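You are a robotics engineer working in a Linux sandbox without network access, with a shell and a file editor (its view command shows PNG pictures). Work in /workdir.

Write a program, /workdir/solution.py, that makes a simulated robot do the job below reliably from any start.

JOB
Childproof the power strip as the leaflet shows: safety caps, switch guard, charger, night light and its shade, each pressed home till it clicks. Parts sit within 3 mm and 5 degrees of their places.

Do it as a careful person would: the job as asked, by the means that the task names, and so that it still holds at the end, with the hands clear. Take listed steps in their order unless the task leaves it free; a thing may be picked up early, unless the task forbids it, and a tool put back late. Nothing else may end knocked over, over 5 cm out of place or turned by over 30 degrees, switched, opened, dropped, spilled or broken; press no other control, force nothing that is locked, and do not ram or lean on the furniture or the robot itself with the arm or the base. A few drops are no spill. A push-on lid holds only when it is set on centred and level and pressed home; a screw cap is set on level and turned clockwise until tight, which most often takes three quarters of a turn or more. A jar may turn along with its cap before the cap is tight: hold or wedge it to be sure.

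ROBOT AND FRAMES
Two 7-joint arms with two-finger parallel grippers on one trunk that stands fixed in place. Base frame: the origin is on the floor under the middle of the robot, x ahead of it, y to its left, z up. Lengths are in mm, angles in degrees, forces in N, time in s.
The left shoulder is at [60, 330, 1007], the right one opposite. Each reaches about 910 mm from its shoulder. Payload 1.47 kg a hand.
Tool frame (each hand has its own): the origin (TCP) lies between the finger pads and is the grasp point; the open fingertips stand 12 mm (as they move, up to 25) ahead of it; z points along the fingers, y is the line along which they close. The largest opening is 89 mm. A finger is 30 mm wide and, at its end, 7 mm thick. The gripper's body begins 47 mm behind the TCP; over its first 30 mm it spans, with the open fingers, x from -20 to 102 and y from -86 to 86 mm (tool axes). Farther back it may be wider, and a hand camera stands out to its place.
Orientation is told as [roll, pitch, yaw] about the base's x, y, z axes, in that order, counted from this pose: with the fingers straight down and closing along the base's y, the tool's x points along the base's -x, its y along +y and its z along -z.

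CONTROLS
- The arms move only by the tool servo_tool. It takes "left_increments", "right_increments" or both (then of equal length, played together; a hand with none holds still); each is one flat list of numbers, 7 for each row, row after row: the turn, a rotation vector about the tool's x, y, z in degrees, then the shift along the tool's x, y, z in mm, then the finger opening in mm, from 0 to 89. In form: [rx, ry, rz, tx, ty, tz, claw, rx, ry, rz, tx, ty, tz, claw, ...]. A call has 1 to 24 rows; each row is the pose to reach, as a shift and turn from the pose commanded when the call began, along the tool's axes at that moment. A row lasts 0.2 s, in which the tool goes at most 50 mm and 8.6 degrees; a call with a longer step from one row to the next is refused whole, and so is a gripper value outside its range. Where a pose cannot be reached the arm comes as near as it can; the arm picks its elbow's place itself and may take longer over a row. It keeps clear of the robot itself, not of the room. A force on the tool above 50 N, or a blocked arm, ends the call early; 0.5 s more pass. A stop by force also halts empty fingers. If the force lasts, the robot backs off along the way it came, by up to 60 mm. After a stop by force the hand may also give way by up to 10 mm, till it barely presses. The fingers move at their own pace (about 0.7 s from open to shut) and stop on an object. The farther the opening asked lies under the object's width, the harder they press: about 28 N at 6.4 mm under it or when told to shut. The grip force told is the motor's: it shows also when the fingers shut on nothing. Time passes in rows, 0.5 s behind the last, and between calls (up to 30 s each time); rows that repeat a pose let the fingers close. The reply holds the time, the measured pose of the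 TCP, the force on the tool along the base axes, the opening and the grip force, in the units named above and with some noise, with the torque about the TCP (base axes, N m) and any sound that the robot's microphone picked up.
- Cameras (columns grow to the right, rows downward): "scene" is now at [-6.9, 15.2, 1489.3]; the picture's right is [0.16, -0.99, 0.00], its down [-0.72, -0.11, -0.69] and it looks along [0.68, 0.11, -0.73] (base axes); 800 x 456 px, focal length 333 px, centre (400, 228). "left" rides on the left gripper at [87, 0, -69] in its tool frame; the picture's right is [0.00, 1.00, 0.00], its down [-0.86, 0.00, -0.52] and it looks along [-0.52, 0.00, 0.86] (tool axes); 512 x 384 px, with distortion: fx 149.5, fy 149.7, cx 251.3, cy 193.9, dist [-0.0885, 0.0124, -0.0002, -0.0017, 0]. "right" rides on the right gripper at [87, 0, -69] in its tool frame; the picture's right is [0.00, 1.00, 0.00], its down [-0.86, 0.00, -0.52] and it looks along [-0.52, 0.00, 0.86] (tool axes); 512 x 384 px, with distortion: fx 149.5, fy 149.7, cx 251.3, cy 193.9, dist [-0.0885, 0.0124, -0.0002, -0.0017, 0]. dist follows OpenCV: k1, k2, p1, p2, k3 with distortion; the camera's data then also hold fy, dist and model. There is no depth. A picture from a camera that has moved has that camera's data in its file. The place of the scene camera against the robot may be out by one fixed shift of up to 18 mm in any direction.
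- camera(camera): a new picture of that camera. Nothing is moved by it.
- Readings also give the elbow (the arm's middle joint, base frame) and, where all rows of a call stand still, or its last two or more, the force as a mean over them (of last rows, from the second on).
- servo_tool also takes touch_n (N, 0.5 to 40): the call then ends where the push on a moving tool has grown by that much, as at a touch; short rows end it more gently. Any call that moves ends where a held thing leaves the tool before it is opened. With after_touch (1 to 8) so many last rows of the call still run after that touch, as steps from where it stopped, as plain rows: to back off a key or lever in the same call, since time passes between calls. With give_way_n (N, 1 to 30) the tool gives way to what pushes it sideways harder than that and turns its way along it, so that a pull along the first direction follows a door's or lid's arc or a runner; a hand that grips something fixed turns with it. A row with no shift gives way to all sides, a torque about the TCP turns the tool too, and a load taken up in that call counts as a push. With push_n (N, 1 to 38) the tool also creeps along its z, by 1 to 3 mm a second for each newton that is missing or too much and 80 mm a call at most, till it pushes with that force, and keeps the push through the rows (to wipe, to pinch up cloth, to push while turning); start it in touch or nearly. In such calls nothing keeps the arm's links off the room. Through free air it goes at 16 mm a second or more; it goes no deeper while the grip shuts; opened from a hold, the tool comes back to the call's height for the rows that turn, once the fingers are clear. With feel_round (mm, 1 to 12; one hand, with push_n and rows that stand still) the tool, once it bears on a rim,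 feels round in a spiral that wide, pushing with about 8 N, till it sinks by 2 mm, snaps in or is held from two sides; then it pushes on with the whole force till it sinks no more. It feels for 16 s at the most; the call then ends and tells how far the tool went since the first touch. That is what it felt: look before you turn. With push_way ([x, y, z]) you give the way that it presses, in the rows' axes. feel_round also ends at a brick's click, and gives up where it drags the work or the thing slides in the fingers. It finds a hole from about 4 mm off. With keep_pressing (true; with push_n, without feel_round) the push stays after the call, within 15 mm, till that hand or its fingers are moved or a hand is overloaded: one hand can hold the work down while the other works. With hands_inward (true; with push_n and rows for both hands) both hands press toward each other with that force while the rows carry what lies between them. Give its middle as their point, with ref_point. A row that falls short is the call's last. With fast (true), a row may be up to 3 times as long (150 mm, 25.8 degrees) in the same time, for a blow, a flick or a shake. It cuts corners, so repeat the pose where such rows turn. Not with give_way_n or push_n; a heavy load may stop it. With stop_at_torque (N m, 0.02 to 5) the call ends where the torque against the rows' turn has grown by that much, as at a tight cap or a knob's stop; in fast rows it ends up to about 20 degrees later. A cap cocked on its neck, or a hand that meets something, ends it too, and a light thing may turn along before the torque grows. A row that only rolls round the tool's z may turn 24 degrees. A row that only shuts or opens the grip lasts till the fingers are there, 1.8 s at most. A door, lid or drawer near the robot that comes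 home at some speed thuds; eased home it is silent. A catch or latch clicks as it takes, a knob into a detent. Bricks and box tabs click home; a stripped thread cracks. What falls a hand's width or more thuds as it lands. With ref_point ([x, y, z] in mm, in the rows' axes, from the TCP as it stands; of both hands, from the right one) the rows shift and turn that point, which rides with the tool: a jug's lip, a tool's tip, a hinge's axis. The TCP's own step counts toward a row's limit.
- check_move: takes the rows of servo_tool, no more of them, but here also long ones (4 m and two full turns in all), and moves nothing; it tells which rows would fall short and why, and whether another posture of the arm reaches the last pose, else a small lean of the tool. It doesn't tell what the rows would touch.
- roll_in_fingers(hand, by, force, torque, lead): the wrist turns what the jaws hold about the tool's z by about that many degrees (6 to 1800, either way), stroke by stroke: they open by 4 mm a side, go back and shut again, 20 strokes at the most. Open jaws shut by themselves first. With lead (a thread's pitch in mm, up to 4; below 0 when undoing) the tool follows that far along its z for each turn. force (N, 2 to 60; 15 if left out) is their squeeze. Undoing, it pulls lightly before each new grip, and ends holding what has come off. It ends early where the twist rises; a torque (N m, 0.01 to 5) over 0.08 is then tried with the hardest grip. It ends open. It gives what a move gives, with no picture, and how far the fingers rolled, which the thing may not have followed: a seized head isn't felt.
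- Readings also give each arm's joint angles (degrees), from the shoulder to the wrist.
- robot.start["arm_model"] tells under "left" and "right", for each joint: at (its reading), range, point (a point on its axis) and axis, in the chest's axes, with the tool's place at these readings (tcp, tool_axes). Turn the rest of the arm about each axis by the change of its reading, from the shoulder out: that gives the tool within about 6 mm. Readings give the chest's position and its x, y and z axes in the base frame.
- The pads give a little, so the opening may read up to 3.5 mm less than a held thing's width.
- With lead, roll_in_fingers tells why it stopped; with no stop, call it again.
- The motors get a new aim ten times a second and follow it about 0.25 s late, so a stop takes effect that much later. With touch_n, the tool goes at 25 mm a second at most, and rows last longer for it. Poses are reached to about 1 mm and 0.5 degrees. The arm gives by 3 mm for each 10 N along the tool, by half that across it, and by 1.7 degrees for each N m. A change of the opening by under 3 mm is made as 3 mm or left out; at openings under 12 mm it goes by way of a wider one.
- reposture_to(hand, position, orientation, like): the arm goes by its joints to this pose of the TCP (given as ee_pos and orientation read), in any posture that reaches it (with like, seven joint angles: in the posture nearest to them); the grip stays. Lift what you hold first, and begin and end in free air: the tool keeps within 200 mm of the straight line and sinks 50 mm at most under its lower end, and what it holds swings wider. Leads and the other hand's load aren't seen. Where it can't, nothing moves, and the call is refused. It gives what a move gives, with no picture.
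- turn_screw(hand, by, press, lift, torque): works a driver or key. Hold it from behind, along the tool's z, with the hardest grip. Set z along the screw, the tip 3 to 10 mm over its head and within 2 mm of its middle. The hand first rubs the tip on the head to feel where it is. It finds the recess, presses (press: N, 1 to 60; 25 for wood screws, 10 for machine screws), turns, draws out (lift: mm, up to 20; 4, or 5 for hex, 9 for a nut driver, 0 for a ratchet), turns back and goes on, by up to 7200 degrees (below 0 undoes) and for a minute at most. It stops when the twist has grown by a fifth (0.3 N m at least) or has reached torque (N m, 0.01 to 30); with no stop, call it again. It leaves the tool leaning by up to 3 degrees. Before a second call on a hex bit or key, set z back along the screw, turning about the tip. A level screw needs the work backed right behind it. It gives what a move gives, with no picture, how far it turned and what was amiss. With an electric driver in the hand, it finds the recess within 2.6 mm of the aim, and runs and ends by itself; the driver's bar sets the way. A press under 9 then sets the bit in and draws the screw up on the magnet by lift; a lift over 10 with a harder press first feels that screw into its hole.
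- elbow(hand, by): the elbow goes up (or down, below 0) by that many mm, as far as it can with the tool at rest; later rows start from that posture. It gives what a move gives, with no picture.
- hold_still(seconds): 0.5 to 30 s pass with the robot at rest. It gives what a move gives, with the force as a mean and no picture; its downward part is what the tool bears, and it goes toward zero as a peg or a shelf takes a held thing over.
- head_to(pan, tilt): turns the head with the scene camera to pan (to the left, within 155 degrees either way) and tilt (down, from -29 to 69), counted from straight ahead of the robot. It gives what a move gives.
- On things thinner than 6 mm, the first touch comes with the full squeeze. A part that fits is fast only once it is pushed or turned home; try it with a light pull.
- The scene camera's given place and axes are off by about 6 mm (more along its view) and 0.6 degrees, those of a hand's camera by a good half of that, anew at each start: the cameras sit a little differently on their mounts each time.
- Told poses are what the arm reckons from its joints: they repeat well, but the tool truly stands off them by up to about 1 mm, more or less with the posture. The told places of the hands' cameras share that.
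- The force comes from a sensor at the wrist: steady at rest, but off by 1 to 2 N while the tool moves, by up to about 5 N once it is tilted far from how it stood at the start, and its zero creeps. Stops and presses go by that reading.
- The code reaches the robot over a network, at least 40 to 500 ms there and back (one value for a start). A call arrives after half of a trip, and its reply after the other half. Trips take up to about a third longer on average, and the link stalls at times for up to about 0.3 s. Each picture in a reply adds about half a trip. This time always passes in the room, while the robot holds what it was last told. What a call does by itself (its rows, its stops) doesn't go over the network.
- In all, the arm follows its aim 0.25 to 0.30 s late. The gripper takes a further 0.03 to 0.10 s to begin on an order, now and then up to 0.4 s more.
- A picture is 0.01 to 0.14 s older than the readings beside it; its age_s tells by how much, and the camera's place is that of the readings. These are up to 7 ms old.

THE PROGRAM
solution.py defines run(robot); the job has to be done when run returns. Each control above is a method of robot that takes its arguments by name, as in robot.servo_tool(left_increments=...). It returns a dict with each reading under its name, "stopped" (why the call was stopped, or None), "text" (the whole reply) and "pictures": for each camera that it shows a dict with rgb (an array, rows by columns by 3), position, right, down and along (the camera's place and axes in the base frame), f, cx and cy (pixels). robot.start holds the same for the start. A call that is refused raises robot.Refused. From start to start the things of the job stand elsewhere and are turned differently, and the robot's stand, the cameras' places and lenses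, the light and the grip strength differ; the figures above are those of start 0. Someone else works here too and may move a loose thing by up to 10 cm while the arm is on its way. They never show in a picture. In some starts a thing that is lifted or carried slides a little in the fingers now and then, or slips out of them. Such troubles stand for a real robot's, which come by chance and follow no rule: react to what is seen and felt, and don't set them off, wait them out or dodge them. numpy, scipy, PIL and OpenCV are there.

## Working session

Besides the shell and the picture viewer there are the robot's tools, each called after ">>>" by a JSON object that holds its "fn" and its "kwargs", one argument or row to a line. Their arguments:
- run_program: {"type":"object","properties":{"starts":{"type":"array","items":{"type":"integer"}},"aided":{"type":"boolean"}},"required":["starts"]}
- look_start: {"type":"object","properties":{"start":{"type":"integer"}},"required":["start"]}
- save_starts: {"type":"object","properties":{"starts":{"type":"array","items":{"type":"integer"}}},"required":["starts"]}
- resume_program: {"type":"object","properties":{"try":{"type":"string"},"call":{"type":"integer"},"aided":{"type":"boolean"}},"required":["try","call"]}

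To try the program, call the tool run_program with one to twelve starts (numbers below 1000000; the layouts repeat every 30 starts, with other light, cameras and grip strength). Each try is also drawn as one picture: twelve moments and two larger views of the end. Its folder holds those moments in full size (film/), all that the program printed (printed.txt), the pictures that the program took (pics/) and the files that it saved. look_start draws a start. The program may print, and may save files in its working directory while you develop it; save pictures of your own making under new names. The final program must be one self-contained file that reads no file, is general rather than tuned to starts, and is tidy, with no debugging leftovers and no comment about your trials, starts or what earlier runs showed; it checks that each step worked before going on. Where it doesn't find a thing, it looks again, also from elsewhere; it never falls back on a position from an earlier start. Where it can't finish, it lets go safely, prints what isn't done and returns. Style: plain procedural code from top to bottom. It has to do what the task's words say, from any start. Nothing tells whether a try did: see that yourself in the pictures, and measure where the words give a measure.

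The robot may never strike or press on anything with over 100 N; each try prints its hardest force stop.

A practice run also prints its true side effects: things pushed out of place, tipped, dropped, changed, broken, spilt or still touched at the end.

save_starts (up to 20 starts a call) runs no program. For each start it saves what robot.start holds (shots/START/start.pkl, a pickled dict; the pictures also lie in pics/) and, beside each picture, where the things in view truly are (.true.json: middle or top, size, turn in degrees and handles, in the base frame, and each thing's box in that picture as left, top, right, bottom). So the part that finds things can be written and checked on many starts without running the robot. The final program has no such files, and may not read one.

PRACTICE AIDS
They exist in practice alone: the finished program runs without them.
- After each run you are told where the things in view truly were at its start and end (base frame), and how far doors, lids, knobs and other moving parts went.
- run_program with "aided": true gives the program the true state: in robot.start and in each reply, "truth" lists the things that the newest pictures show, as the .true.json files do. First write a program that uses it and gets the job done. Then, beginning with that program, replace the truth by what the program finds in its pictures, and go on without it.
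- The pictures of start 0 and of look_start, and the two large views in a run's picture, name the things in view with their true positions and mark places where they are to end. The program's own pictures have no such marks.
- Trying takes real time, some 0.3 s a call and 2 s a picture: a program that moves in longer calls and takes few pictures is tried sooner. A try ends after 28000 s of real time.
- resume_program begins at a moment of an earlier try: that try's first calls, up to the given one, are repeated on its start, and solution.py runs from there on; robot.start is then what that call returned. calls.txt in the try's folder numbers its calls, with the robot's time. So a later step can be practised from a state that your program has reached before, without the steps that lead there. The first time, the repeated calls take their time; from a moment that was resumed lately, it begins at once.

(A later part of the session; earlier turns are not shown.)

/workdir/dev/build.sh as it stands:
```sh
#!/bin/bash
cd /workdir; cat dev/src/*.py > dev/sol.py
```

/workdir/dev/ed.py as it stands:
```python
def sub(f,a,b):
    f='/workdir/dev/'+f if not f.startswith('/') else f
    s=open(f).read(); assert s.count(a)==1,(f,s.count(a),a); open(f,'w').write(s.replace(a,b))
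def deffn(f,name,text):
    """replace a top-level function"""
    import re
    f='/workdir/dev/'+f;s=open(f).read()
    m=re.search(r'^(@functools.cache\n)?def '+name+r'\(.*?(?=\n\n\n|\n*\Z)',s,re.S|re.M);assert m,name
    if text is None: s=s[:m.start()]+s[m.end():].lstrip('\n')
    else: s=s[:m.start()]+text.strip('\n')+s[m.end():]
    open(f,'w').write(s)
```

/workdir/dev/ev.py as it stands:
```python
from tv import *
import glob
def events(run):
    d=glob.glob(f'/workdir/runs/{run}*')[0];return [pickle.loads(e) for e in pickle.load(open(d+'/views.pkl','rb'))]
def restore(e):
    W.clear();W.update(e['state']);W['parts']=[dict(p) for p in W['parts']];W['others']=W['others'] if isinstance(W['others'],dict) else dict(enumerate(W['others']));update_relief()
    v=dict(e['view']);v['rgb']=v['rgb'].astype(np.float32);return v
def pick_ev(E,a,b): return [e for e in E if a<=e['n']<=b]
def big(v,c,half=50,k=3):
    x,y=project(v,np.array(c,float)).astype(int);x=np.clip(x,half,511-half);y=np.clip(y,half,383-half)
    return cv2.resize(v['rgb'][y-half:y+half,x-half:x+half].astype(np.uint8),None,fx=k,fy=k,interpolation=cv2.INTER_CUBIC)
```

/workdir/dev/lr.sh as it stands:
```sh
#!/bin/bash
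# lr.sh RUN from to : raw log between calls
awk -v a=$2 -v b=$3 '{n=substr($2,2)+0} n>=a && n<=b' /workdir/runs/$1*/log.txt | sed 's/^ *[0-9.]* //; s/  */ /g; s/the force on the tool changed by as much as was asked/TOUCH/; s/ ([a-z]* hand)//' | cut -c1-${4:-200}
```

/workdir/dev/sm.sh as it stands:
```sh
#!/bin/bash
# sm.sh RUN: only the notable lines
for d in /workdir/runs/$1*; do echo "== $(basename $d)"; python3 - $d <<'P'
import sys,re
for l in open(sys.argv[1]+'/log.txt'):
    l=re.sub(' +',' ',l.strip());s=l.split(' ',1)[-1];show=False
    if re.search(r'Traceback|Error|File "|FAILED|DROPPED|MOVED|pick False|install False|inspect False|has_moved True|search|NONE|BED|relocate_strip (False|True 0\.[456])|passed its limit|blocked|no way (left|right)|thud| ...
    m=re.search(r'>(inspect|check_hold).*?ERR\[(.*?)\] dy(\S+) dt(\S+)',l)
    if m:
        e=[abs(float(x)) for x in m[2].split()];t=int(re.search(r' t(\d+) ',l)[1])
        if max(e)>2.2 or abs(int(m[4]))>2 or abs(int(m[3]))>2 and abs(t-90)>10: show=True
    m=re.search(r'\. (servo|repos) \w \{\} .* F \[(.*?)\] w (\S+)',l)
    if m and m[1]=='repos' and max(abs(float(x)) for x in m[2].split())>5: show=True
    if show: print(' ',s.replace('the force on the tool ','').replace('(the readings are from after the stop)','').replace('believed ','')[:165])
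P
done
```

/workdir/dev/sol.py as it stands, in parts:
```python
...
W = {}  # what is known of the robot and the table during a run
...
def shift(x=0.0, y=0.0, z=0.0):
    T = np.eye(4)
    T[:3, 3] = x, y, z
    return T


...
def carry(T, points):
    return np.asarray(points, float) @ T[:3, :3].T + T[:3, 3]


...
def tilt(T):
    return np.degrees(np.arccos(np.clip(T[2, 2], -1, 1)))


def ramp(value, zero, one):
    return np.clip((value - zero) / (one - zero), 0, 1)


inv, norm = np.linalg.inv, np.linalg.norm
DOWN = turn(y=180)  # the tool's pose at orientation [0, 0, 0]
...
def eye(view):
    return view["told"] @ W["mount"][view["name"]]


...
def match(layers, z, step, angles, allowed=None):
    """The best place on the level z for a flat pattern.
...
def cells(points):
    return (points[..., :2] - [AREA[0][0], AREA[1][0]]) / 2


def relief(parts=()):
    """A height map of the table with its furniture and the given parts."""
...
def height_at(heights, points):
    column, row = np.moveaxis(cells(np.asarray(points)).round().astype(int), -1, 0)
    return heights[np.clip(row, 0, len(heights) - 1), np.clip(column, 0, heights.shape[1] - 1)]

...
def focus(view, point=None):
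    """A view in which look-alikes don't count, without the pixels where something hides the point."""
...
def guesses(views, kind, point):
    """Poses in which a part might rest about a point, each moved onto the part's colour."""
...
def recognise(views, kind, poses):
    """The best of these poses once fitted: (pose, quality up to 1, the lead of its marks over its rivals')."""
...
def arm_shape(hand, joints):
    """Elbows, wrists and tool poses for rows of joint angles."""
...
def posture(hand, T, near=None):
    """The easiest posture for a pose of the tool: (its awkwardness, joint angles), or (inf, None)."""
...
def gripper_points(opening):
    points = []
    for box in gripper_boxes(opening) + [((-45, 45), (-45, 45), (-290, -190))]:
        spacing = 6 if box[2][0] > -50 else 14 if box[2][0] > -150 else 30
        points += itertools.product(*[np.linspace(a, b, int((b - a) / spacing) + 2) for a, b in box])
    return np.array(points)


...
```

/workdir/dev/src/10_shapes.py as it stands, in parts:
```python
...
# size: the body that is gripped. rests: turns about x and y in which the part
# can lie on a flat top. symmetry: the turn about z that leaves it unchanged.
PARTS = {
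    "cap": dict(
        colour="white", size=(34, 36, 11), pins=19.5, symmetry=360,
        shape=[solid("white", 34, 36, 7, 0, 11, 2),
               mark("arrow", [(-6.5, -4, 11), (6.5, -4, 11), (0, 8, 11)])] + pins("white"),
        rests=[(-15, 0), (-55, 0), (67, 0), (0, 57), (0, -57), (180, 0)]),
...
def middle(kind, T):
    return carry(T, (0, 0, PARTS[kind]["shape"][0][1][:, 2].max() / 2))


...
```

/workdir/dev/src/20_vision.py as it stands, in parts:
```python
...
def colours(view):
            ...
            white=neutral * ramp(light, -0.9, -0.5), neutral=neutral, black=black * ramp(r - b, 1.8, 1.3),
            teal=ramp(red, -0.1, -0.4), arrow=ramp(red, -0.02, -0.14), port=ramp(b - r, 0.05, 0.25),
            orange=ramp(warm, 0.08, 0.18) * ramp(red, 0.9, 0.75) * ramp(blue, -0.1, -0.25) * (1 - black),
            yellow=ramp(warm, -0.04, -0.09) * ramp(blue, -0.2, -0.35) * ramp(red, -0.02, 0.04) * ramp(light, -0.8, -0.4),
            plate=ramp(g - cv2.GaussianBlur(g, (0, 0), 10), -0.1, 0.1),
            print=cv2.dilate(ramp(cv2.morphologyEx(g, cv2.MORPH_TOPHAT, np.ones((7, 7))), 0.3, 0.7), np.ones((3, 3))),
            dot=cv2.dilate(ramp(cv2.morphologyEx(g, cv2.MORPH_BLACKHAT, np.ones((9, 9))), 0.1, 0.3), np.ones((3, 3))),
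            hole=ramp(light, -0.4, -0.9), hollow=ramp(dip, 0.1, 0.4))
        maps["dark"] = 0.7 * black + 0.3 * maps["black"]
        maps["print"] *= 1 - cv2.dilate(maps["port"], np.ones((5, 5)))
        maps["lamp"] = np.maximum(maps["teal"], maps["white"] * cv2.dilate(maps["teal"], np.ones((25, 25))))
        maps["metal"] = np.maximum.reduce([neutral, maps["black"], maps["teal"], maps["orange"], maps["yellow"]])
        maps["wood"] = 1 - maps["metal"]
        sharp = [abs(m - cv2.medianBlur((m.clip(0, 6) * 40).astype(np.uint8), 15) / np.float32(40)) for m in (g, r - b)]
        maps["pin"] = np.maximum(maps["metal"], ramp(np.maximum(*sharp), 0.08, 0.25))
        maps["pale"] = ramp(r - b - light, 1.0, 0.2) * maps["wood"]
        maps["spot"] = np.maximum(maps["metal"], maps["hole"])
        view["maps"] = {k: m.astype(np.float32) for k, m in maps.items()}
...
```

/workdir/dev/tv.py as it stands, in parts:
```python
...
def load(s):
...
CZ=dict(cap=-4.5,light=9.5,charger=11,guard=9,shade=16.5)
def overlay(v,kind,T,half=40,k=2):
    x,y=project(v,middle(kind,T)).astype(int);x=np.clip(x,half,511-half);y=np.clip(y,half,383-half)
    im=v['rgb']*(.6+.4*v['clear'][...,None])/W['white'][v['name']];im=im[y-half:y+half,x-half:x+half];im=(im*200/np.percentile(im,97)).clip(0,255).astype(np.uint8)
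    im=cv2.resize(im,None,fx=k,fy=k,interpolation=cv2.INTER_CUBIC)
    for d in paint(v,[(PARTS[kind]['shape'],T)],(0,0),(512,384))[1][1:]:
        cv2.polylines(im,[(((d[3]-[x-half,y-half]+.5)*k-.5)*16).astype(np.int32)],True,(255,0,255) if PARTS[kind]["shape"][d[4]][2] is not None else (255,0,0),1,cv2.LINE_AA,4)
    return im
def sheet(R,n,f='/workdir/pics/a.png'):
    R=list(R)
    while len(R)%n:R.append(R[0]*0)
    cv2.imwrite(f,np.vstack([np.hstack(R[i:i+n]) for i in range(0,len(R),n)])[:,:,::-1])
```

>>> {"fn": "run_program", "kwargs": {
  "starts": [0,1,3,7,9,11],
  "aided": true
}}

```text
start 0: the program ran to its end; ended at 533 s after 319 calls; force stops 0; side effects: none; picture: runs/018_start0/film.png
truly, at the start (base frame, mm): power strip middle [674.0, 121.0, 767.0], turned 134.0 degrees; outlet safety cap middle [655.0, 415.0, 761.0], turned -86.0 degrees; outlet safety cap middle [700.0, 325.0, 761.0], turned 3.0 degrees; outlet safety cap middle [857.0, -7.0, 752.0], turned -30.0 degrees; outlet safety cap middle [654.0, -262.0, 752.0], turned 56.0 degrees; switch guard middle [815.0, -180.0, 775.0], turned -78.0 degrees; wall charger middle [847.0, -249.0, 761.0], turned -88.0 degrees; plug-in night light middle [680.0, 515.0, 762.0], turned 23.0 degrees; night light shade middle [815.0, 320.0, 782.0], turned -90.0 degrees; left plug parts board middle [730.0, 370.0, 753.0], turned -90.0 degrees
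truly, at the end (base frame, mm): power strip middle [673.0, 121.0, 767.0], turned 134.0 degrees; outlet safety cap middle [640.0, 203.0, 782.0], turned 134.0 degrees; outlet safety cap middle [631.0, 116.0, 782.0], turned 134.0 degrees; outlet safety cap middle [719.0, 123.0, 783.0], turned 134.0 degrees; outlet safety cap middle [680.0, 163.0, 782.0], turned 134.0 degrees; switch guard middle [733.0, 60.0, 795.0], turned -46.0 degrees; wall charger middle [847.0, -249.0, 761.0], turned -89.0 degrees; plug-in night light middle [670.0, 76.0, 795.0], turned 134.0 degrees; night light shade middle [670.0, 76.0, 827.0], turned -139.0 degrees
Not done: 1 charger
calls 319 pics 72 cpu 54 fitted 7

start 1: the program ran to its end; ended at 578 s after 346 calls; force stops 0; side effects: none; picture: runs/018_start1/film.png
truly, at the start (base frame, mm): power strip middle [686.0, 132.0, 767.0], turned -175.0 degrees; outlet safety cap middle [694.0, 492.0, 752.0], turned -104.0 degrees; outlet safety cap middle [534.0, 306.0, 753.0], turned -92.0 degrees; outlet safety cap middle [579.0, -85.0, 761.0], turned -94.0 degrees; outlet safety cap middle [555.0, -10.0, 752.0], turned 41.0 degrees; switch guard middle [741.0, -178.0, 775.0], turned -77.0 degrees; wall charger middle [699.0, -83.0, 777.0], turned -83.0 degrees; plug-in night light middle [788.0, 497.0, 761.0], turned -80.0 degrees; night light shade middle [779.0, 315.0, 782.0], turned -90.0 degrees; right plug parts board middle [655.0, -129.0, 753.0], turned -89.0 degrees; left plug parts board middle [694.0, 365.0, 753.0], turned -90.0 degrees
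truly, at the end (base frame, mm): power strip middle [686.0, 132.0, 767.0], turned -175.0 degrees; outlet safety cap middle [713.0, 168.0, 782.0], turned -175.0 degrees; outlet safety cap middle [657.0, 164.0, 781.0], turned -175.0 degrees; outlet safety cap middle [601.0, 159.0, 782.0], turned -175.0 degrees; outlet safety cap middle [663.0, 96.0, 782.0], turned -175.0 degrees; switch guard middle [771.0, 139.0, 795.0], turned 5.0 degrees; wall charger middle [607.0, 91.0, 797.0], turned -175.0 degrees; plug-in night light middle [719.0, 100.0, 795.0], turned -175.0 degrees; night light shade middle [719.0, 100.0, 827.0], turned -133.0 degrees
calls 346 pics 67 cpu 58 fitted 8

start 3: the program ran to its end; ended at 499 s after 338 calls; force stops 0; side effects: none; picture: runs/018_start3/film.png
truly, at the start (base frame, mm): power strip middle [602.0, 40.0, 767.0], turned 21.0 degrees; outlet safety cap middle [555.0, 315.0, 761.0], turned -86.0 degrees; outlet safety cap middle [600.0, 225.0, 761.0], turned 3.0 degrees; outlet safety cap middle [505.0, -113.0, 752.0], turned 1.0 degrees; outlet safety cap middle [617.0, -354.0, 752.0], turned 50.0 degrees; switch guard middle [715.0, -280.0, 775.0], turned -78.0 degrees; wall charger middle [787.0, -165.0, 764.0], turned -4.0 degrees; plug-in night light middle [579.0, 423.0, 762.0], turned 19.0 degrees; night light shade middle [715.0, 220.0, 782.0], turned -90.0 degrees; left plug parts board middle [630.0, 270.0, 753.0], turned -90.0 degrees; right plug parts board middle [630.0, -230.0, 753.0], turned -90.0 degrees
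truly, at the end (base frame, mm): power strip middle [602.0, 40.0, 767.0], turned 21.0 degrees; outlet safety cap middle [614.0, 81.0, 782.0], turned 21.0 degrees; outlet safety cap middle [586.0, -3.0, 781.0], turned 21.0 degrees; outlet safety cap middle [639.0, 17.0, 781.0], turned 21.0 degrees; outlet safety cap middle [691.0, 38.0, 782.0], turned 21.0 degrees; switch guard middle [523.0, 9.0, 795.0], turned 22.0 degrees; wall charger middle [666.0, 101.0, 797.0], turned 21.0 degrees; plug-in night light middle [562.0, 61.0, 795.0], turned 21.0 degrees; night light shade middle [562.0, 61.0, 827.0], turned -125.0 degrees
calls 338 pics 58 cpu 45 fitted 8

start 7: the program ran to its end; ended at 856 s after 497 calls; force stops 0; side effects: none; picture: runs/018_start7/film.png
truly, at the start (base frame, mm): power strip middle [616.0, 85.0, 767.0], turned -92.0 degrees; outlet safety cap middle [555.0, 365.0, 761.0], turned -86.0 degrees; outlet safety cap middle [600.0, 275.0, 761.0], turned 3.0 degrees; outlet safety cap middle [509.0, -288.0, 752.0], turned -45.0 degrees; outlet safety cap middle [568.0, -216.0, 761.0], turned 174.0 degrees; switch guard middle [682.0, -236.0, 775.0], turned -86.0 degrees; wall charger middle [788.0, -115.0, 759.0], turned 47.0 degrees; plug-in night light middle [688.0, 490.0, 762.0], turned 1.0 degrees; night light shade middle [715.0, 270.0, 782.0], turned -90.0 degrees; left plug parts board middle [630.0, 320.0, 753.0], turned -90.0 degrees; right plug parts board middle [604.0, -175.0, 753.0], turned -98.0 degrees
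truly, at the end (base frame, mm): power strip middle [616.0, 85.0, 767.0], turned -92.0 degrees; outlet safety cap middle [583.0, 116.0, 782.0], turned -92.0 degrees; outlet safety cap middle [581.0, 60.0, 782.0], turned -92.0 degrees; outlet safety cap middle [649.0, 58.0, 782.0], turned -92.0 degrees; outlet safety cap middle [580.0, 4.0, 782.0], turned -92.0 degrees; switch guard middle [618.0, 170.0, 795.0], turned -91.0 degrees; wall charger middle [788.0, -115.0, 759.0], turned 47.0 degrees; plug-in night light middle [651.0, 114.0, 795.0], turned -92.0 degrees; night light shade middle [651.0, 114.0, 827.0], turned -122.0 degrees; left plug parts board middle [630.0, 320.0, 753.0], turned -90.0 degrees
Not done: 1 charger
calls 497 pics 166 cpu 95 fitted 7

start 9: the program ran to its end; ended at 490 s after 299 calls; force stops 0; side effects: none; picture: runs/018_start9/film.png
truly, at the start (base frame, mm): power strip middle [580.0, 98.0, 767.0], turned 162.0 degrees; outlet safety cap middle [549.0, 364.0, 761.0], turned -85.0 degrees; outlet safety cap middle [722.0, 451.0, 752.0], turned -97.0 degrees; outlet safety cap middle [561.0, -317.0, 752.0], turned -62.0 degrees; outlet safety cap middle [489.0, -255.0, 752.0], turned -111.0 degrees; switch guard middle [720.0, -214.0, 775.0], turned -72.0 degrees; wall charger middle [671.0, -123.0, 777.0], turned -78.0 degrees; plug-in night light middle [669.0, 365.0, 775.0], turned -92.0 degrees; night light shade middle [710.0, 271.0, 782.0], turned -89.0 degrees; right plug parts board middle [630.0, -172.0, 753.0], turned -84.0 degrees
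truly, at the end (base frame, mm): power strip middle [580.0, 98.0, 767.0], turned 162.0 degrees; outlet safety cap middle [512.0, 155.0, 782.0], turned 162.0 degrees; outlet safety cap middle [619.0, 121.0, 782.0], turned 162.0 degrees; outlet safety cap middle [566.0, 138.0, 782.0], turned 162.0 degrees; outlet safety cap middle [545.0, 73.0, 782.0], turned 162.0 degrees; switch guard middle [661.0, 72.0, 795.0], turned -18.0 degrees; wall charger middle [492.0, 90.0, 797.0], turned 162.0 degrees; plug-in night light middle [598.0, 56.0, 795.0], turned 162.0 degrees; night light shade middle [598.0, 56.0, 827.0], turned -135.0 degrees; left plug parts board middle [625.0, 320.0, 753.0], turned -89.0 degrees
calls 299 pics 57 cpu 44 fitted 8

start 11: the program ran to its end; ended at 462 s after 255 calls; force stops 0; side effects: none; picture: runs/018_start11/film.png
truly, at the start (base frame, mm): power strip middle [621.0, -16.0, 767.0], turned 27.0 degrees; outlet safety cap middle [546.0, 345.0, 752.0], turned -88.0 degrees; outlet safety cap middle [600.0, 175.0, 761.0], turned 3.0 degrees; outlet safety cap middle [594.0, -320.0, 761.0], turned -39.0 degrees; outlet safety cap middle [768.0, -177.0, 752.0], turned -172.0 degrees; switch guard middle [706.0, -337.0, 775.0], turned -86.0 degrees; wall charger middle [680.0, -237.0, 777.0], turned -92.0 degrees; plug-in night light middle [675.0, 265.0, 775.0], turned -93.0 degrees; night light shade middle [715.0, 170.0, 782.0], turned -90.0 degrees; left plug parts board middle [630.0, 220.0, 753.0], turned -90.0 degrees; right plug parts board middle [629.0, -275.0, 753.0], turned -98.0 degrees
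truly, at the end (base frame, mm): power strip middle [621.0, -16.0, 767.0], turned 27.0 degrees; outlet safety cap middle [660.0, -35.0, 782.0], turned 27.0 degrees; outlet safety cap middle [629.0, 26.0, 782.0], turned 27.0 degrees; outlet safety cap middle [610.0, -60.0, 782.0], turned 27.0 degrees; outlet safety cap middle [709.0, -9.0, 782.0], turned 27.0 degrees; switch guard middle [545.0, -55.0, 795.0], turned 27.0 degrees; wall charger middle [678.0, 52.0, 797.0], turned 27.0 degrees; plug-in night light middle [579.0, 0.0, 795.0], turned 27.0 degrees; night light shade middle [579.0, 0.0, 827.0], turned -113.0 degrees
calls 255 pics 51 cpu 38 fitted 8
```

```bash
cd /workdir; bash dev/sm.sh 018 | awk '{k=$2$3$4; c[k]++; if (c[k]<5 || $1=="==") print; if($1=="==") delete c}'
```

```text
== 018_start0
  c126 >plan NONE
  c126 >plan_shunt BED right cost 2.0 lean 60>60 w34 to [ 608.3 -333.9 755. ]
  c211 >plan NONE
  c211 >plan_shunt NONE
  c215 >plan NONE
  c215 >plan_shunt NONE
  c220 >plan NONE
  c220 >plan_shunt NONE
  c225 >plan_shunt NONE
  c250 >inspect True charger@[ 846.9 -248.2 760.7] y90 t91 ERR[-0.1 0.8 -0.3] dy179 dt1 q0.64 sure False views 4
  c255 >inspect True charger@[ 847.4 -248.2 759.4] y89 t87 ERR[ 0.4 0.8 -1.6] dy178 dt-3 q0.75 sure True views 2
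  c260 >inspect True light@[680.4 514.9 762.3] y26 t46 ERR[ 0.4 -0.1 0.3] dy3 dt0 q0.63 sure True views 2
== 018_start1
  c59 >inspect True cap@[536.7 306.9 752.3] y-92 t15 ERR[ 2.7 0.9 -0.7] dy-0 dt-1 q0.69 sure True views 2
  c181 >check_hold guard@[581.3 -84. 824.8] y121 t0 ERR[ 2.3 1. -0.2] dy-0 dt0 || fit 0.83 ERR[ 1.8 0.6 -1.3] dy-0 dt2 pitch 1.4
  c237 >inspect True charger@[701.2 -83. 776.1] y-89 t0 ERR[ 2.2 -0. -0.9] dy-6 dt0 q0.37 sure True views 4
  c258 >plan NONE
  c258 >plan_shunt BED left cost 1.2 lean 15>15 w47 to [575.8 538.3 761. ]
  c267 >swing no way left [561.5 536.9 823.6]
  c267 >travel FAILED left [561.5 536.9 823.6] at [597.1 538.5 825.6]
  c269 >still_held DROPPED
  c295 >check_hold light@[720.3 101.1 838.6] y-175 t0 ERR[-0.7 1.1 1.6] dy-0 dt-4 || fit 0.55 ERR[-0.1 1.2 -1.1] dy-0 dt-0 pitch 3.8
== 018_start11
  c50 >check_hold cap@[628.7 26.3 826.9] y27 t0 ERR[-0.3 -0.7 2.9] dy0 dt0 || fit 0.60 ERR[ 0.6 -2.5 2.2] dy0 dt1 pitch -0.6
  c105 >plan NONE
  c105 >plan_shunt BED right cost 0.6 lean 15>15 w36 to [ 532.3 -507.8 754.7]
== 018_start3
  c137 . servo r {'touch_n': 4} [594.6, -377.5, 785.7] [2.1, 71.8, -128.2] F [ 0.2 0.1 -0.5] w 51.6 10 (right hand): the arm was blocked (hand on something outside)
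  c138 >pick False cap@[ 617.6 -354. 752.2] y50 t57 ERR[0.6 0. 0.2] dy-0 dt0 w 51.6
  c222 >inspect True charger@[ 786.3 -165.8 762.9] y5 t78 ERR[-0.7 -0.8 -1.1] dy9 dt1 q0.59 sure True views 2
  c222 >plan NONE
  c222 >plan_shunt BED right cost 3.0 lean 15>15 w43 to [ 546. -515.8 759.5]
  c270 >inspect True light@[580.1 423.4 763.6] y18 t49 ERR[1.1 0.4 1.6] dy-1 dt3 q0.62 sure True views 2
== 018_start7
  c153 >inspect False charger@[ 787.2 -115.2 758.5] y7 t90 ERR[-0.8 -0.2 -0.5] dy-40 dt0 q1.10 sure None views 0
  c153 search
  c182 >inspect False charger@[ 787.5 -115.4 758.4] y139 t91 ERR[-0.5 -0.4 -0.6] dy92 dt1 q0.77 sure None views 0
  c182 search
  c211 >inspect False charger@[ 787.5 -115.4 758.6] y6 t90 ERR[-0.5 -0.4 -0.4] dy-41 dt0 q0.80 sure None views 0
  c211 search
  c232 >inspect False charger@[ 787.5 -115.2 758.9] y-83 t90 ERR[-0.5 -0.2 -0.1] dy-130 dt0 q0.77 sure None views 0
  c232 search
== 018_start9
  c60 >plan NONE
  c60 >plan_shunt BED right cost 0.8 lean 0>0 w36 to [ 544.3 -471.8 754.7]
  c231 >check_hold charger@[491.6 90.8 844.3] y163 t0 ERR[0.6 0.8 2.3] dy-0 dt0 || fit 0.39 ERR[0.5 0.8 2.4] dy-0 dt0 pitch -0.1
```

```bash
cd /workdir; bash dev/lr.sh 018_start0 205 256 150 | grep -v 'inspect charger$' | tail -22; echo; bash dev/lr.sh 018_start7 125 153 150; echo; bash dev/lr.sh 018_start1 226 237 150;  bash dev/lr.sh 018_start1 258 272 150; echo; bash dev/lr.sh 018_start3 126 138 170
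```

```text
c237 >recognise n2 q0.71 lead 147 charger@[ 847.3 -248. 760.1] y90 t89 ERR[ 0.3 1. -0.9] dy179 dt-1
c237 >inspect True charger@[ 847.3 -248. 760.1] y90 t89 ERR[ 0.3 1. -0.9] dy179 dt-1 q0.71 sure True views 2
c237 >plan NONE
c237 >plan_shunt NONE
c239 >recognise n1 q0.86 lead 12 charger@[ 847.8 -247.2 758. ] y89 t88 ERR[ 0.8 1.8 -3. ] dy178 dt-2
c241 >recognise n2 q0.68 lead 141 charger@[ 847.1 -248.1 760. ] y90 t89 ERR[ 0.1 0.9 -1. ] dy179 dt-1
c241 >inspect True charger@[ 847.1 -248.1 760. ] y90 t89 ERR[ 0.1 0.9 -1. ] dy179 dt-1 q0.68 sure True views 2
c241 >plan NONE
c241 >plan_shunt NONE
c243 >recognise n1 q0.83 lead 0 charger@[ 847.6 -248.3 760.2] y82 t89 ERR[ 0.6 0.7 -0.8] dy171 dt-1
c246 >recognise n2 q0.69 lead 14 charger@[ 847.6 -248.8 760.2] y-117 t88 ERR[ 0.6 0.2 -0.8] dy-28 dt-2
c248 >recognise n3 q0.60 lead 44 charger@[ 846.9 -248.3 760.8] y90 t91 ERR[-0.1 0.7 -0.2] dy179 dt1
c250 >recognise n4 q0.64 lead 56 charger@[ 846.9 -248.2 760.7] y90 t91 ERR[-0.1 0.8 -0.3] dy179 dt1
c250 >inspect True charger@[ 846.9 -248.2 760.7] y90 t91 ERR[-0.1 0.8 -0.3] dy179 dt1 q0.64 sure False views 4
c250 >plan NONE
c250 >plan_shunt NONE
c252 >recognise n1 q0.88 lead 41 charger@[ 847.6 -247.5 758.5] y89 t87 ERR[ 0.6 1.5 -2.5] dy178 dt-3
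c255 >recognise n2 q0.75 lead 141 charger@[ 847.4 -248.2 759.4] y89 t87 ERR[ 0.4 0.8 -1.6] dy178 dt-3
c255 >inspect True charger@[ 847.4 -248.2 759.4] y89 t87 ERR[ 0.4 0.8 -1.6] dy178 dt-3 q0.75 sure True views 2
c255 >plan NONE
c255 >plan_shunt NONE
c255 inspect light

c128 >recognise n2 q0.97 lead 855 guard@[ 681.3 -236.6 775.2] y94 t0 ERR[-0.7 -0.6 0.2] dy0 dt0
c128 >inspect True guard@[ 681.3 -236.6 775.2] y94 t0 ERR[-0.7 -0.6 0.2] dy0 dt0 q0.97 sure True views 2
c128 >plan GOAL right cost 2.9 lean 15>15 w30 to [618.1 169.3 786. ]
c128 pick 
c131 >has_moved False like 0.95 share 0.98
c133 . servo r {'touch_n': 4} [679.1, -236.9, 796.7] [-0.2, 15.0, -176.1] F [ 0.3 -0.2 -0.7] w 45.9 
c133 >lower 0.6
c135 >pick True guard@[ 681.5 -236.5 775.2] y94 t0 ERR[-0.5 -0.5 0.2] dy-0 dt0 w 30.1
c135 install [-85. 0. 0.]
c137 >relocate_strip True 1.00 strip [615.8 84.5 786. ] y-91.6 true [616.0, 85.0] -92.0
c137 >check_hold believed guard@[618.4 169.3 830. ] y89 t0 ERR[ 0.4 -0.7 -0. ] dy-0 dt0 || fit 0.82 ERR[ 0.3 -0.7 0.5] dy-0 dt1 pitch -0.5
c139 . servo r {'touch_n': 4} [615.6, 170.0, 824.2] [-0.2, 15.0, 178.5] F [-0.4 0.2 -0.2] w 30.1 6: TOUCH 
c139 >lower 8.8
c142 . servo r {} [615.7, 169.9, 817.7] [-0.2, 15.1, 178.4] F [-1.1 -1.4 5.4] w 30.1 
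c143 . servo r {} [615.8, 169.7, 817.7] [-0.4, 15.3, 178.4] F [-1.1 -1. 7.4] w 30.1 
c144 . servo r {} [615.8, 169.7, 817.6] [-0.5, 15.5, 178.4] F [0.4 0. 9.8] w 30.1 
c145 . servo r {} [615.9, 169.7, 817.5] [-0.5, 15.6, 178.3] F [-1.8 -1.8 13.5] w 30.1 
c146 . servo r {} [615.8, 169.6, 817.4] [-0.8, 15.8, 178.3] F [-0.5 -0.5 14.7] w 30.1 
c147 . servo r {} [615.6, 169.2, 816.5] [-0.6, 15.6, 178.4] F [ 2.5 1.3 15.1] w 30.1 snap 
c150 >install True
c150 inspect charger
c153 >recognise n1 q0.02 lead 18 charger@[ 802.2 -127.7 771.1] y53 t180 ERR[ 14.2 -12.7 12.1] dy6 dt90
c153 >recognise n1 q0.02 lead 25 charger@[ 802.3 -127.8 771.1] y52 t180 ERR[ 14.3 -12.8 12.1] dy5 dt90
c153 >find_parts ['charger']
c153 >inspect False charger@[ 787.2 -115.2 758.5] y7 t90 ERR[-0.8 -0.2 -0.5] dy-40 dt0 q1.10 sure None views 0
c153 search 

c226 >press_on_top 1.8
c226 >install True
c226 inspect charger
c229 >recognise n1 q0.53 lead 152 charger@[704.4 -82.3 773. ] y-83 t5 ERR[ 5.4 0.7 -4. ] dy-0 dt5
c232 >recognise n2 q0.31 lead 422 charger@[700.7 -83.9 776.6] y-81 t0 ERR[ 1.7 -0.9 -0.4] dy2 dt0
c234 >recognise n3 q0.38 lead 718 charger@[700.9 -84.1 776.3] y-83 t0 ERR[ 1.9 -1.1 -0.7] dy0 dt0
c237 >recognise n4 q0.37 lead 999 charger@[701.2 -83. 776.1] y-89 t0 ERR[ 2.2 -0. -0.9] dy-6 dt0
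c237 >inspect True charger@[701.2 -83. 776.1] y-89 t0 ERR[ 2.2 -0. -0.9] dy-6 dt0 q0.37 sure True views 4
c237 >plan GOAL right cost 2.1 lean 15>15 w40 to [607.8 91.5 784.9]
c237 pick 
c228 >relocate_strip True 0.70 strip [620.9 -16.6 786. ] y27.1 true [621.0, -16.0] 27.0
c228 >check_hold believed shade@[578.4 -0.1 866.5] y-33 t0 ERR[-0.6 -0.1 0.5] dy0 dt0 || fit 0.95 ERR[-1.5 0.5 -0.2] dy0 dt0 pitch 0.4
c230 . servo l {'touch_n': 4} [578.6, -0.4, 841.6] [0.1, -0.3, 147.2] F [0. 0. 0.3] w 41.1 9: TOUCH 
c230 >lower 6.6
c232 . servo l {} [579.0, -0.4, 837.9] [0.1, -0.3, 147.2] F [-1.7 1.2 4.2] w 41.1 
c233 . servo l {} [578.8, -0.3, 837.9] [0.1, 0.1, 147.2] F [-1.6 0.9 7.4] w 41.1 
c234 . servo l {} [578.5, 0.0, 837.6] [0.1, 0.3, 147.2] F [-0.9 0.3 10.7] w 41.1 
c235 . servo l {} [578.3, 0.0, 837.5] [0.0, 0.5, 147.2] F [-1.2 1.1 14.6] w 41.1 
c236 . servo l {} [578.4, 0.1, 837.4] [0.0, 0.6, 147.2] F [-2.1 1.9 17.6] w 41.1 
c237 . servo l {} [578.3, 0.1, 837.3] [0.0, 0.8, 147.2] F [-0.5 0.4 18. ] w 41.1 
c258 >recognise n2 q0.61 lead 223 light@[788.6 498.4 760. ] y-79 t90 ERR[ 0.6 1.4 -1. ] dy1 dt0
c258 >inspect True light@[788.6 498.4 760. ] y-79 t90 ERR[ 0.6 1.4 -1. ] dy1 dt0 q0.61 sure True views 2
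c258 >plan NONE
c258 >plan_shunt BED left cost 1.2 lean 15>15 w47 to [575.8 538.3 761. ]
c258 pick 
c262 >has_moved False like 0.77 share 0.81
c264 . servo l {'touch_n': 4} [789.0, 503.1, 772.4] [0.0, -14.9, 70.9] F [-0.3 0.6 -0.1] w 62.8 
c264 >lower -0.4
c266 >pick True light@[788.4 498.3 760. ] y-79 t90 ERR[ 0.4 1.3 -1. ] dy1 dt0 w 49.9
c266 put_down 
c267 . repos l {} [597.1, 538.5, 825.6] [-0.3, -14.9, 149.6] F [-0.4 1.5 0.6] w 0.0 stopped: the held thing left the tool 
c267 >swing no way left [561.5 536.9 823.6]
c267 >travel FAILED left [561.5 536.9 823.6] at [597.1 538.5 825.6]
c269 >still_held DROPPED
c269 inspect light

c128 >recognise n1 q0.89 lead 333 cap@[ 617.7 -354. 752.1] y50 t57 ERR[ 0.7 -0. 0.1] dy-0 dt0
c130 >recognise n2 q0.77 lead 309 cap@[ 617.7 -354. 752.2] y50 t57 ERR[ 0.7 -0. 0.2] dy-0 dt0
c130 >inspect True cap@[ 617.7 -354. 752.2] y50 t57 ERR[ 0.7 -0. 0.2] dy-0 dt0 q0.77 sure True views 2
c130 >plan GOAL right cost 6.0 lean 72>15 w36 to [690.3 37.8 785.3]
c130 pick 
c135 >has_moved False like 0.94 share 0.91
c137 . servo r {'touch_n': 4} [594.6, -377.5, 785.7] [2.1, 71.8, -128.2] F [ 0.2 0.1 -0.5] w 51.6 10: the arm was blocked (hand on something outside) 
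c137 >lower 17.0
c138 >pick False cap@[ 617.6 -354. 752.2] y50 t57 ERR[0.6 0. 0.2] dy-0 dt0 w 51.6
c138 inspect cap
```

```bash
cd /workdir/dev; cat > t24.py <<'E'
from ev import *
# t24.py run:a-b ... : crops of inspection views with the believed part
R=[]
for arg in sys.argv[1:]:
    run,r,k=arg.split(':');a,b=map(int,r.split('-'));E=pick_ev(events(run),a,b)
    for e in E[:8]:
        v=restore(e);tt=[t for t in e['truth'] if t['name'].endswith(k)];ps=[p for p in W['parts'] if p['kind']==k and p['seat'] is None]
        if not ps: continue
        p=min(ps,key=lambda p:norm(p['pose'][:3,3]-eye(v)[:3,3]));c=middle(k,p['pose']);f=focus(v,c)
        m=f['maps'];col=PARTS[k]['shape'][0][0]
        R.append(np.vstack([big(v,c,50,2),big(dict(v,rgb=np.dstack([m[col],m['pin'],m[col]*0])*255*(.4+.6*f['clear'][...,None])),c,50,2)]))
sheet(R,8)
E
python t24.py 018_start7:128-153:charger 018_start0:207-211:charger 018_start1:226-237:charger 018_start3:215-222:charger
```

```text
(no output)
```

View /workdir/pics/a.png

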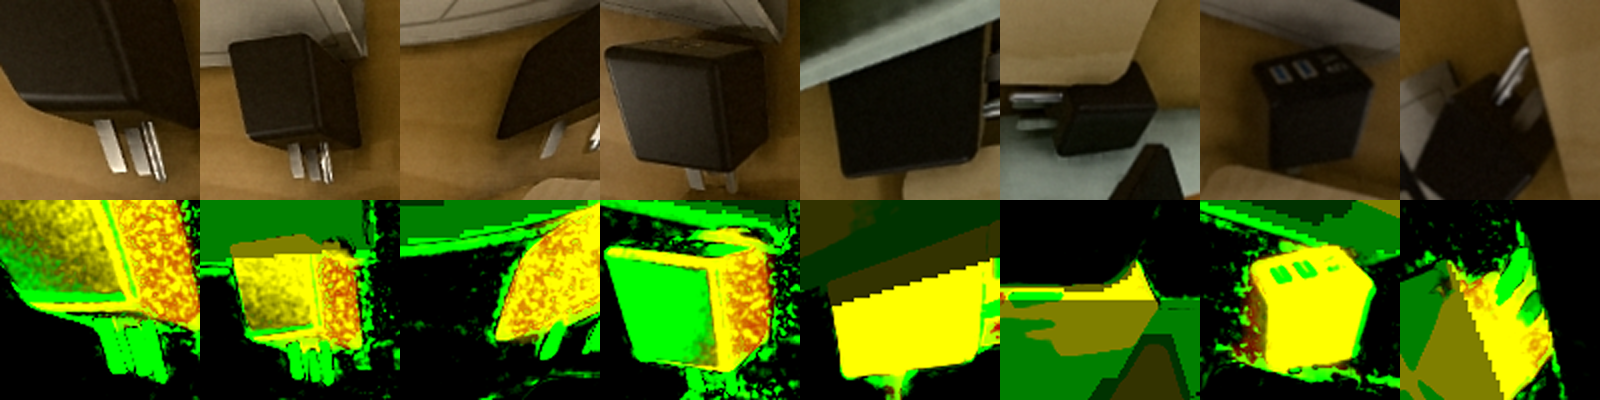

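```bash
cd /workdir/dev; sed -i 's#glob.glob(f./workdir/runs/{run}\*.)\[0\]#sorted(glob.glob(f"/workdir/runs/{run}*"),key=len)[0]#' ev.py; sed -i 's#/workdir/runs/$1\*/log.txt#/workdir/runs/$1/log.txt#' lr.sh; cat > t25.py <<'E'
from ev import *
def topview(c,half=110,k=3,tools=(),opening=50):
    H=relief(W['parts']);im=cv2.applyColorMap(((H-735)*2.5).clip(0,255).astype(np.uint8),cv2.COLORMAP_TURBO)[:,:,::-1].copy()
    im=cv2.resize(im,None,fx=2*k,fy=2*k,interpolation=cv2.INTER_NEAREST)
    for T in tools:
        P=carry(T,gripper_points(opening));cl=P[:,2]-height_at(H,P)
        for p,q in zip(P,cl):
            if q<15: cv2.circle(im,tuple(int(x) for x in (cells(p)+.5)*2*k),2,(255,255,255) if q>3 else (255,0,0),-1)
    x,y=(cells(np.array(c))*2*k).astype(int);im=np.pad(im,((half*k,)*2,(half*k,)*2,(0,0)))
    return np.rot90(im[y:y+2*half*k,x:x+2*half*k])[:,::-1][:,:]
def rpy(p,o):
    T=shift(*p);T[:3,:3]=Rotation.from_euler('xyz',o,degrees=True).as_matrix();return T@DOWN
if __name__=='__main__':
    E=events('018_start3');e=pick_ev(E,135,135)[0];v=restore(e)
    T=rpy([594.6,-377.5,785.7],[2.1,71.8,-128.2]);c,q=posture('right',T);el,wr,_=arm_shape('right',q[None]);print(q,el,wr,T[:3,:3],carry(T,[[0,0,-250],[87,0,-69]]),W['others']['bin'][1][:3,3])
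    a=topview(T[:3,3],330,1,[T]);a1=v['rgb'].astype(np.uint8)
    E=events('018_start0');e=pick_ev(E,237,237)[0];v=restore(e)
    b=topview((847,-249,0));b1=v['rgb'].astype(np.uint8)
    cv2.imwrite('../pics/a.png',np.hstack([a,b,np.vstack([a1[:330],b1[:330]])])[:,:,::-1])
E
python t25.py
```

```text
[ -60.36   42.97   36.72  121.52   81.12   47.67 -156.  ] [[ 201.29 -514.83 1192.69]] [[ 432.4  -519.04  928.33]] [[ 0.19  0.76  0.62]
 [ 0.25 -0.65  0.72]
 [ 0.95  0.01 -0.31]] [[ 440.63 -558.34  863.73]
 [ 568.91 -406.06  889.88]] [ 805.47 -486.79  815.  ]
```

View /workdir/pics/a.png

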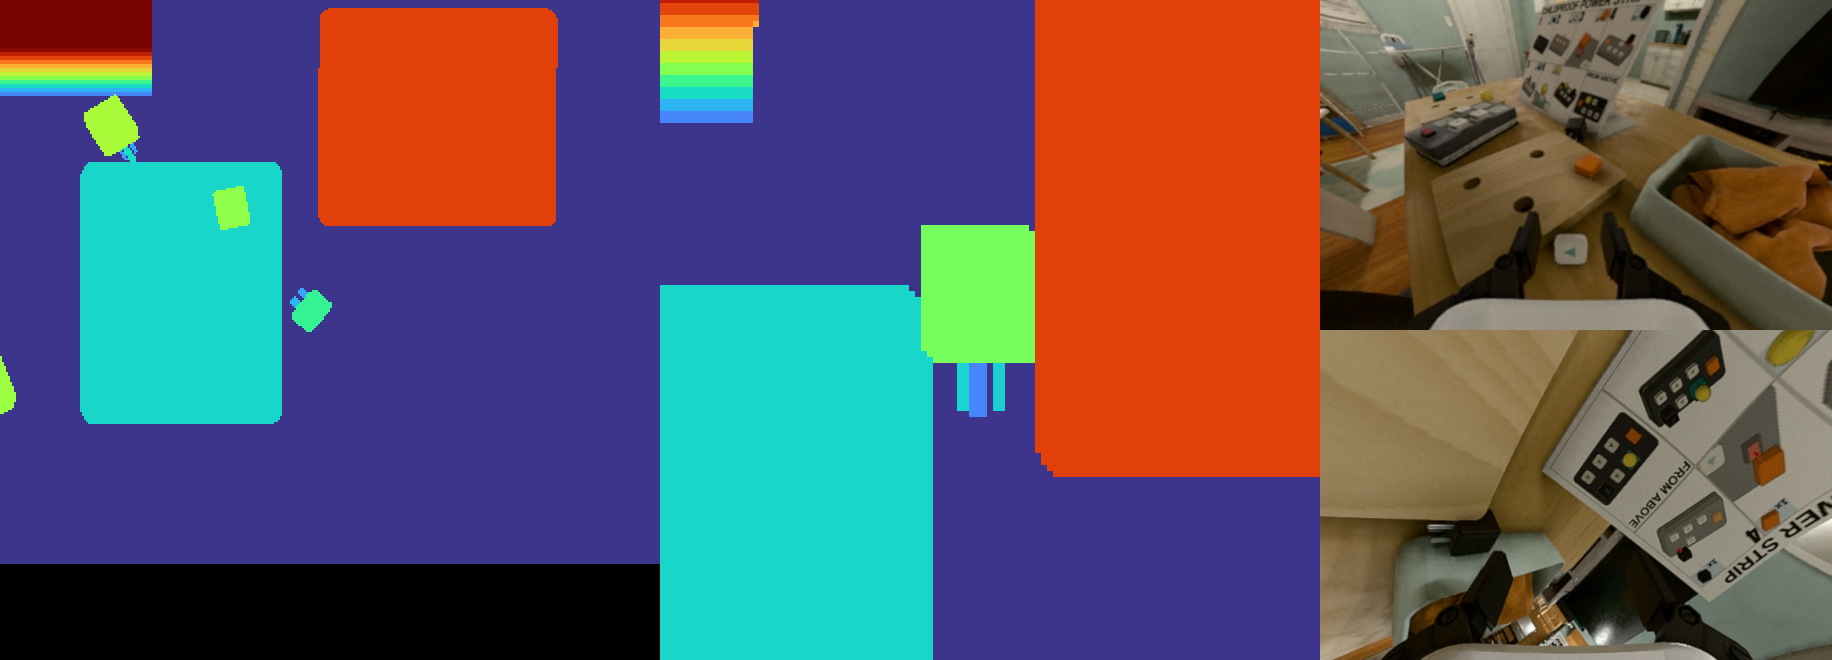

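```bash
cd /workdir/dev; cat > reg.py <<'E'
# recognition regression over the logged inspections:  reg.py [kind] [-v]
from ev import *
import os
from multiprocessing import Pool
def cases(d):
    E=[pickle.loads(e) for e in pickle.load(open(d+'/views.pkl','rb'))];lines=open(d+'/log.txt').read().split('\n');out=[];a=None
    import re
    for l in lines:
        m=re.match(r' *\S+ c(\d+) +inspect (\w+)',l)
        if m: a=(int(m[1]),m[2])
        m=re.match(r' *\S+ c(\d+) +>inspect \w+ \w+@\[(.*?)\]',l)
        if m:
            es=[e for e in E if a[0]<e['n']<=int(m[1])];c=np.array(m[2].split(),float)
            tt=[[t for t in e['truth'] if t['name'].endswith(a[1]) and norm(c-t['centre'])<25] for e in es]
            if es and tt[-1]:
                es=[e for e,t in zip(es,tt) if t and norm(np.subtract(t[0]['centre'],tt[-1][0]['centre']))<1.5]
                if not any(o[2]['centre']==tt[-1][0]['centre'] for o in out): out.append((a[1],es,tt[-1][0]))
    return out
def work(d):
    res=[]
    for k,es,t in cases(d):
        if KINDS and k not in KINDS: continue
        vs=[restore(e) for e in es[:4]];c=np.array(t['centre'],float)+[3,-3,4];vs=[focus(v,c) for v in vs]
        P,q,lead=recognise(vs,k,guesses(vs,k,c))
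        e=carry(P,(0,0,CZ[k]))-t['centre'];per=PARTS[k]['symmetry'];dy=(np.degrees(np.arctan2(P[1,0],P[0,0]))-t['yaw']+per/2)%per-per/2
        bad=norm(e)>2.3 or abs(tilt(P)-t['tilt'])>4 or (abs(dy)>3 and abs(P[2,0])<.93)
        res.append((bad,k,q,lead,f"{os.path.basename(d)}:{es[0]['n']}-{es[-1]['n']} {k} n{len(vs)} {e.round(1)} tilt {t['tilt']}/{tilt(P):.0f} dy {dy:.0f} q {q:.2f} lead {min(lead,999):.0f}",[overlay(v,k,P,45,2) for v in vs[:2]],norm(e)))
    return res
KINDS=[a for a in sys.argv[1:] if a in PARTS]
if __name__=='__main__':
    runs=[a for a in sys.argv[1:] if a[0]=='0'] or ['01[789]','0[2-9]']
    ds=[d for r in runs for d in sorted(glob.glob(f'/workdir/runs/{r}*')) if os.path.exists(d+'/views.pkl')]
    R=sum(Pool(2).map(work,ds,1),[]);ims=[]
    for r in R:
        if r[0] or r[2]<.5 or r[3]<80 or '-v' in sys.argv: print('BAD' if r[0] else '   ',r[4]);ims+=(r[5]*2)[:2]
    for k in PARTS:
        rr=[r for r in R if r[1]==k]
        if rr: print(k,len(rr),'bad',sum(r[0] for r in rr),'q %.2f err %.2f'%(np.mean([r[2] for r in rr]),np.mean([r[6] for r in rr])))
    if ims: sheet(ims[:48],8)
E
python - <<'E'
from ed import *
sub('src/20_vision.py','''        maps["dark"] = 0.7 * black + 0.3 * maps["black"]
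''','''        maps["black"] = np.maximum(maps["black"], neutral * ramp(light, -0.2, -0.5))
        maps["dark"] = np.maximum(0.75 * black, maps["black"])
''')
E
bash build.sh; time python reg.py
```

```text
BAD 018_start0:208-211 charger n2 [-0.2  1.1 -0.8] tilt 90/89 dy 179 q 0.68 lead 35
BAD 018_start1:56-59 cap n2 [ 2.7  0.9 -0.8] tilt 16/15 dy -0 q 0.69 lead 294
BAD 018_start1:229-237 charger n4 [ 2.  -0.5 -1.6] tilt 0/0 dy -1 q 0.53 lead 999
BAD 018_start1:273-284 light n4 [ 1.7  1.8 -0.5] tilt 48/48 dy 0 q 0.63 lead 95
    018_start3:220-222 charger n2 [-0.8 -0.8 -1.3] tilt 77/78 dy 11 q 0.62 lead 80
BAD 018_start3:268-270 light n2 [2.1 0.5 1. ] tilt 46/46 dy -3 q 0.49 lead 320
    018_start7:97-102 cap n3 [0.2 0.2 0.4] tilt 57/57 dy -0 q 0.72 lead 73
BAD 018_start7:153-153 charger n1 [6.7 1.8 5.1] tilt 90/171 dy 50 q 0.60 lead 1
    018_start9:76-84 cap n4 [-0.3  0.9  1. ] tilt 57/57 dy -0 q 0.34 lead 338
cap 44 bad 1 q 0.81 err 1.14
guard 10 bad 0 q 0.95 err 0.92
charger 9 bad 3 q 0.65 err 2.18
light 10 bad 2 q 0.71 err 1.19
shade 8 bad 0 q 0.94 err 1.28
real	0m28.053s
user	0m49.532s
sys	0m0.779s
```

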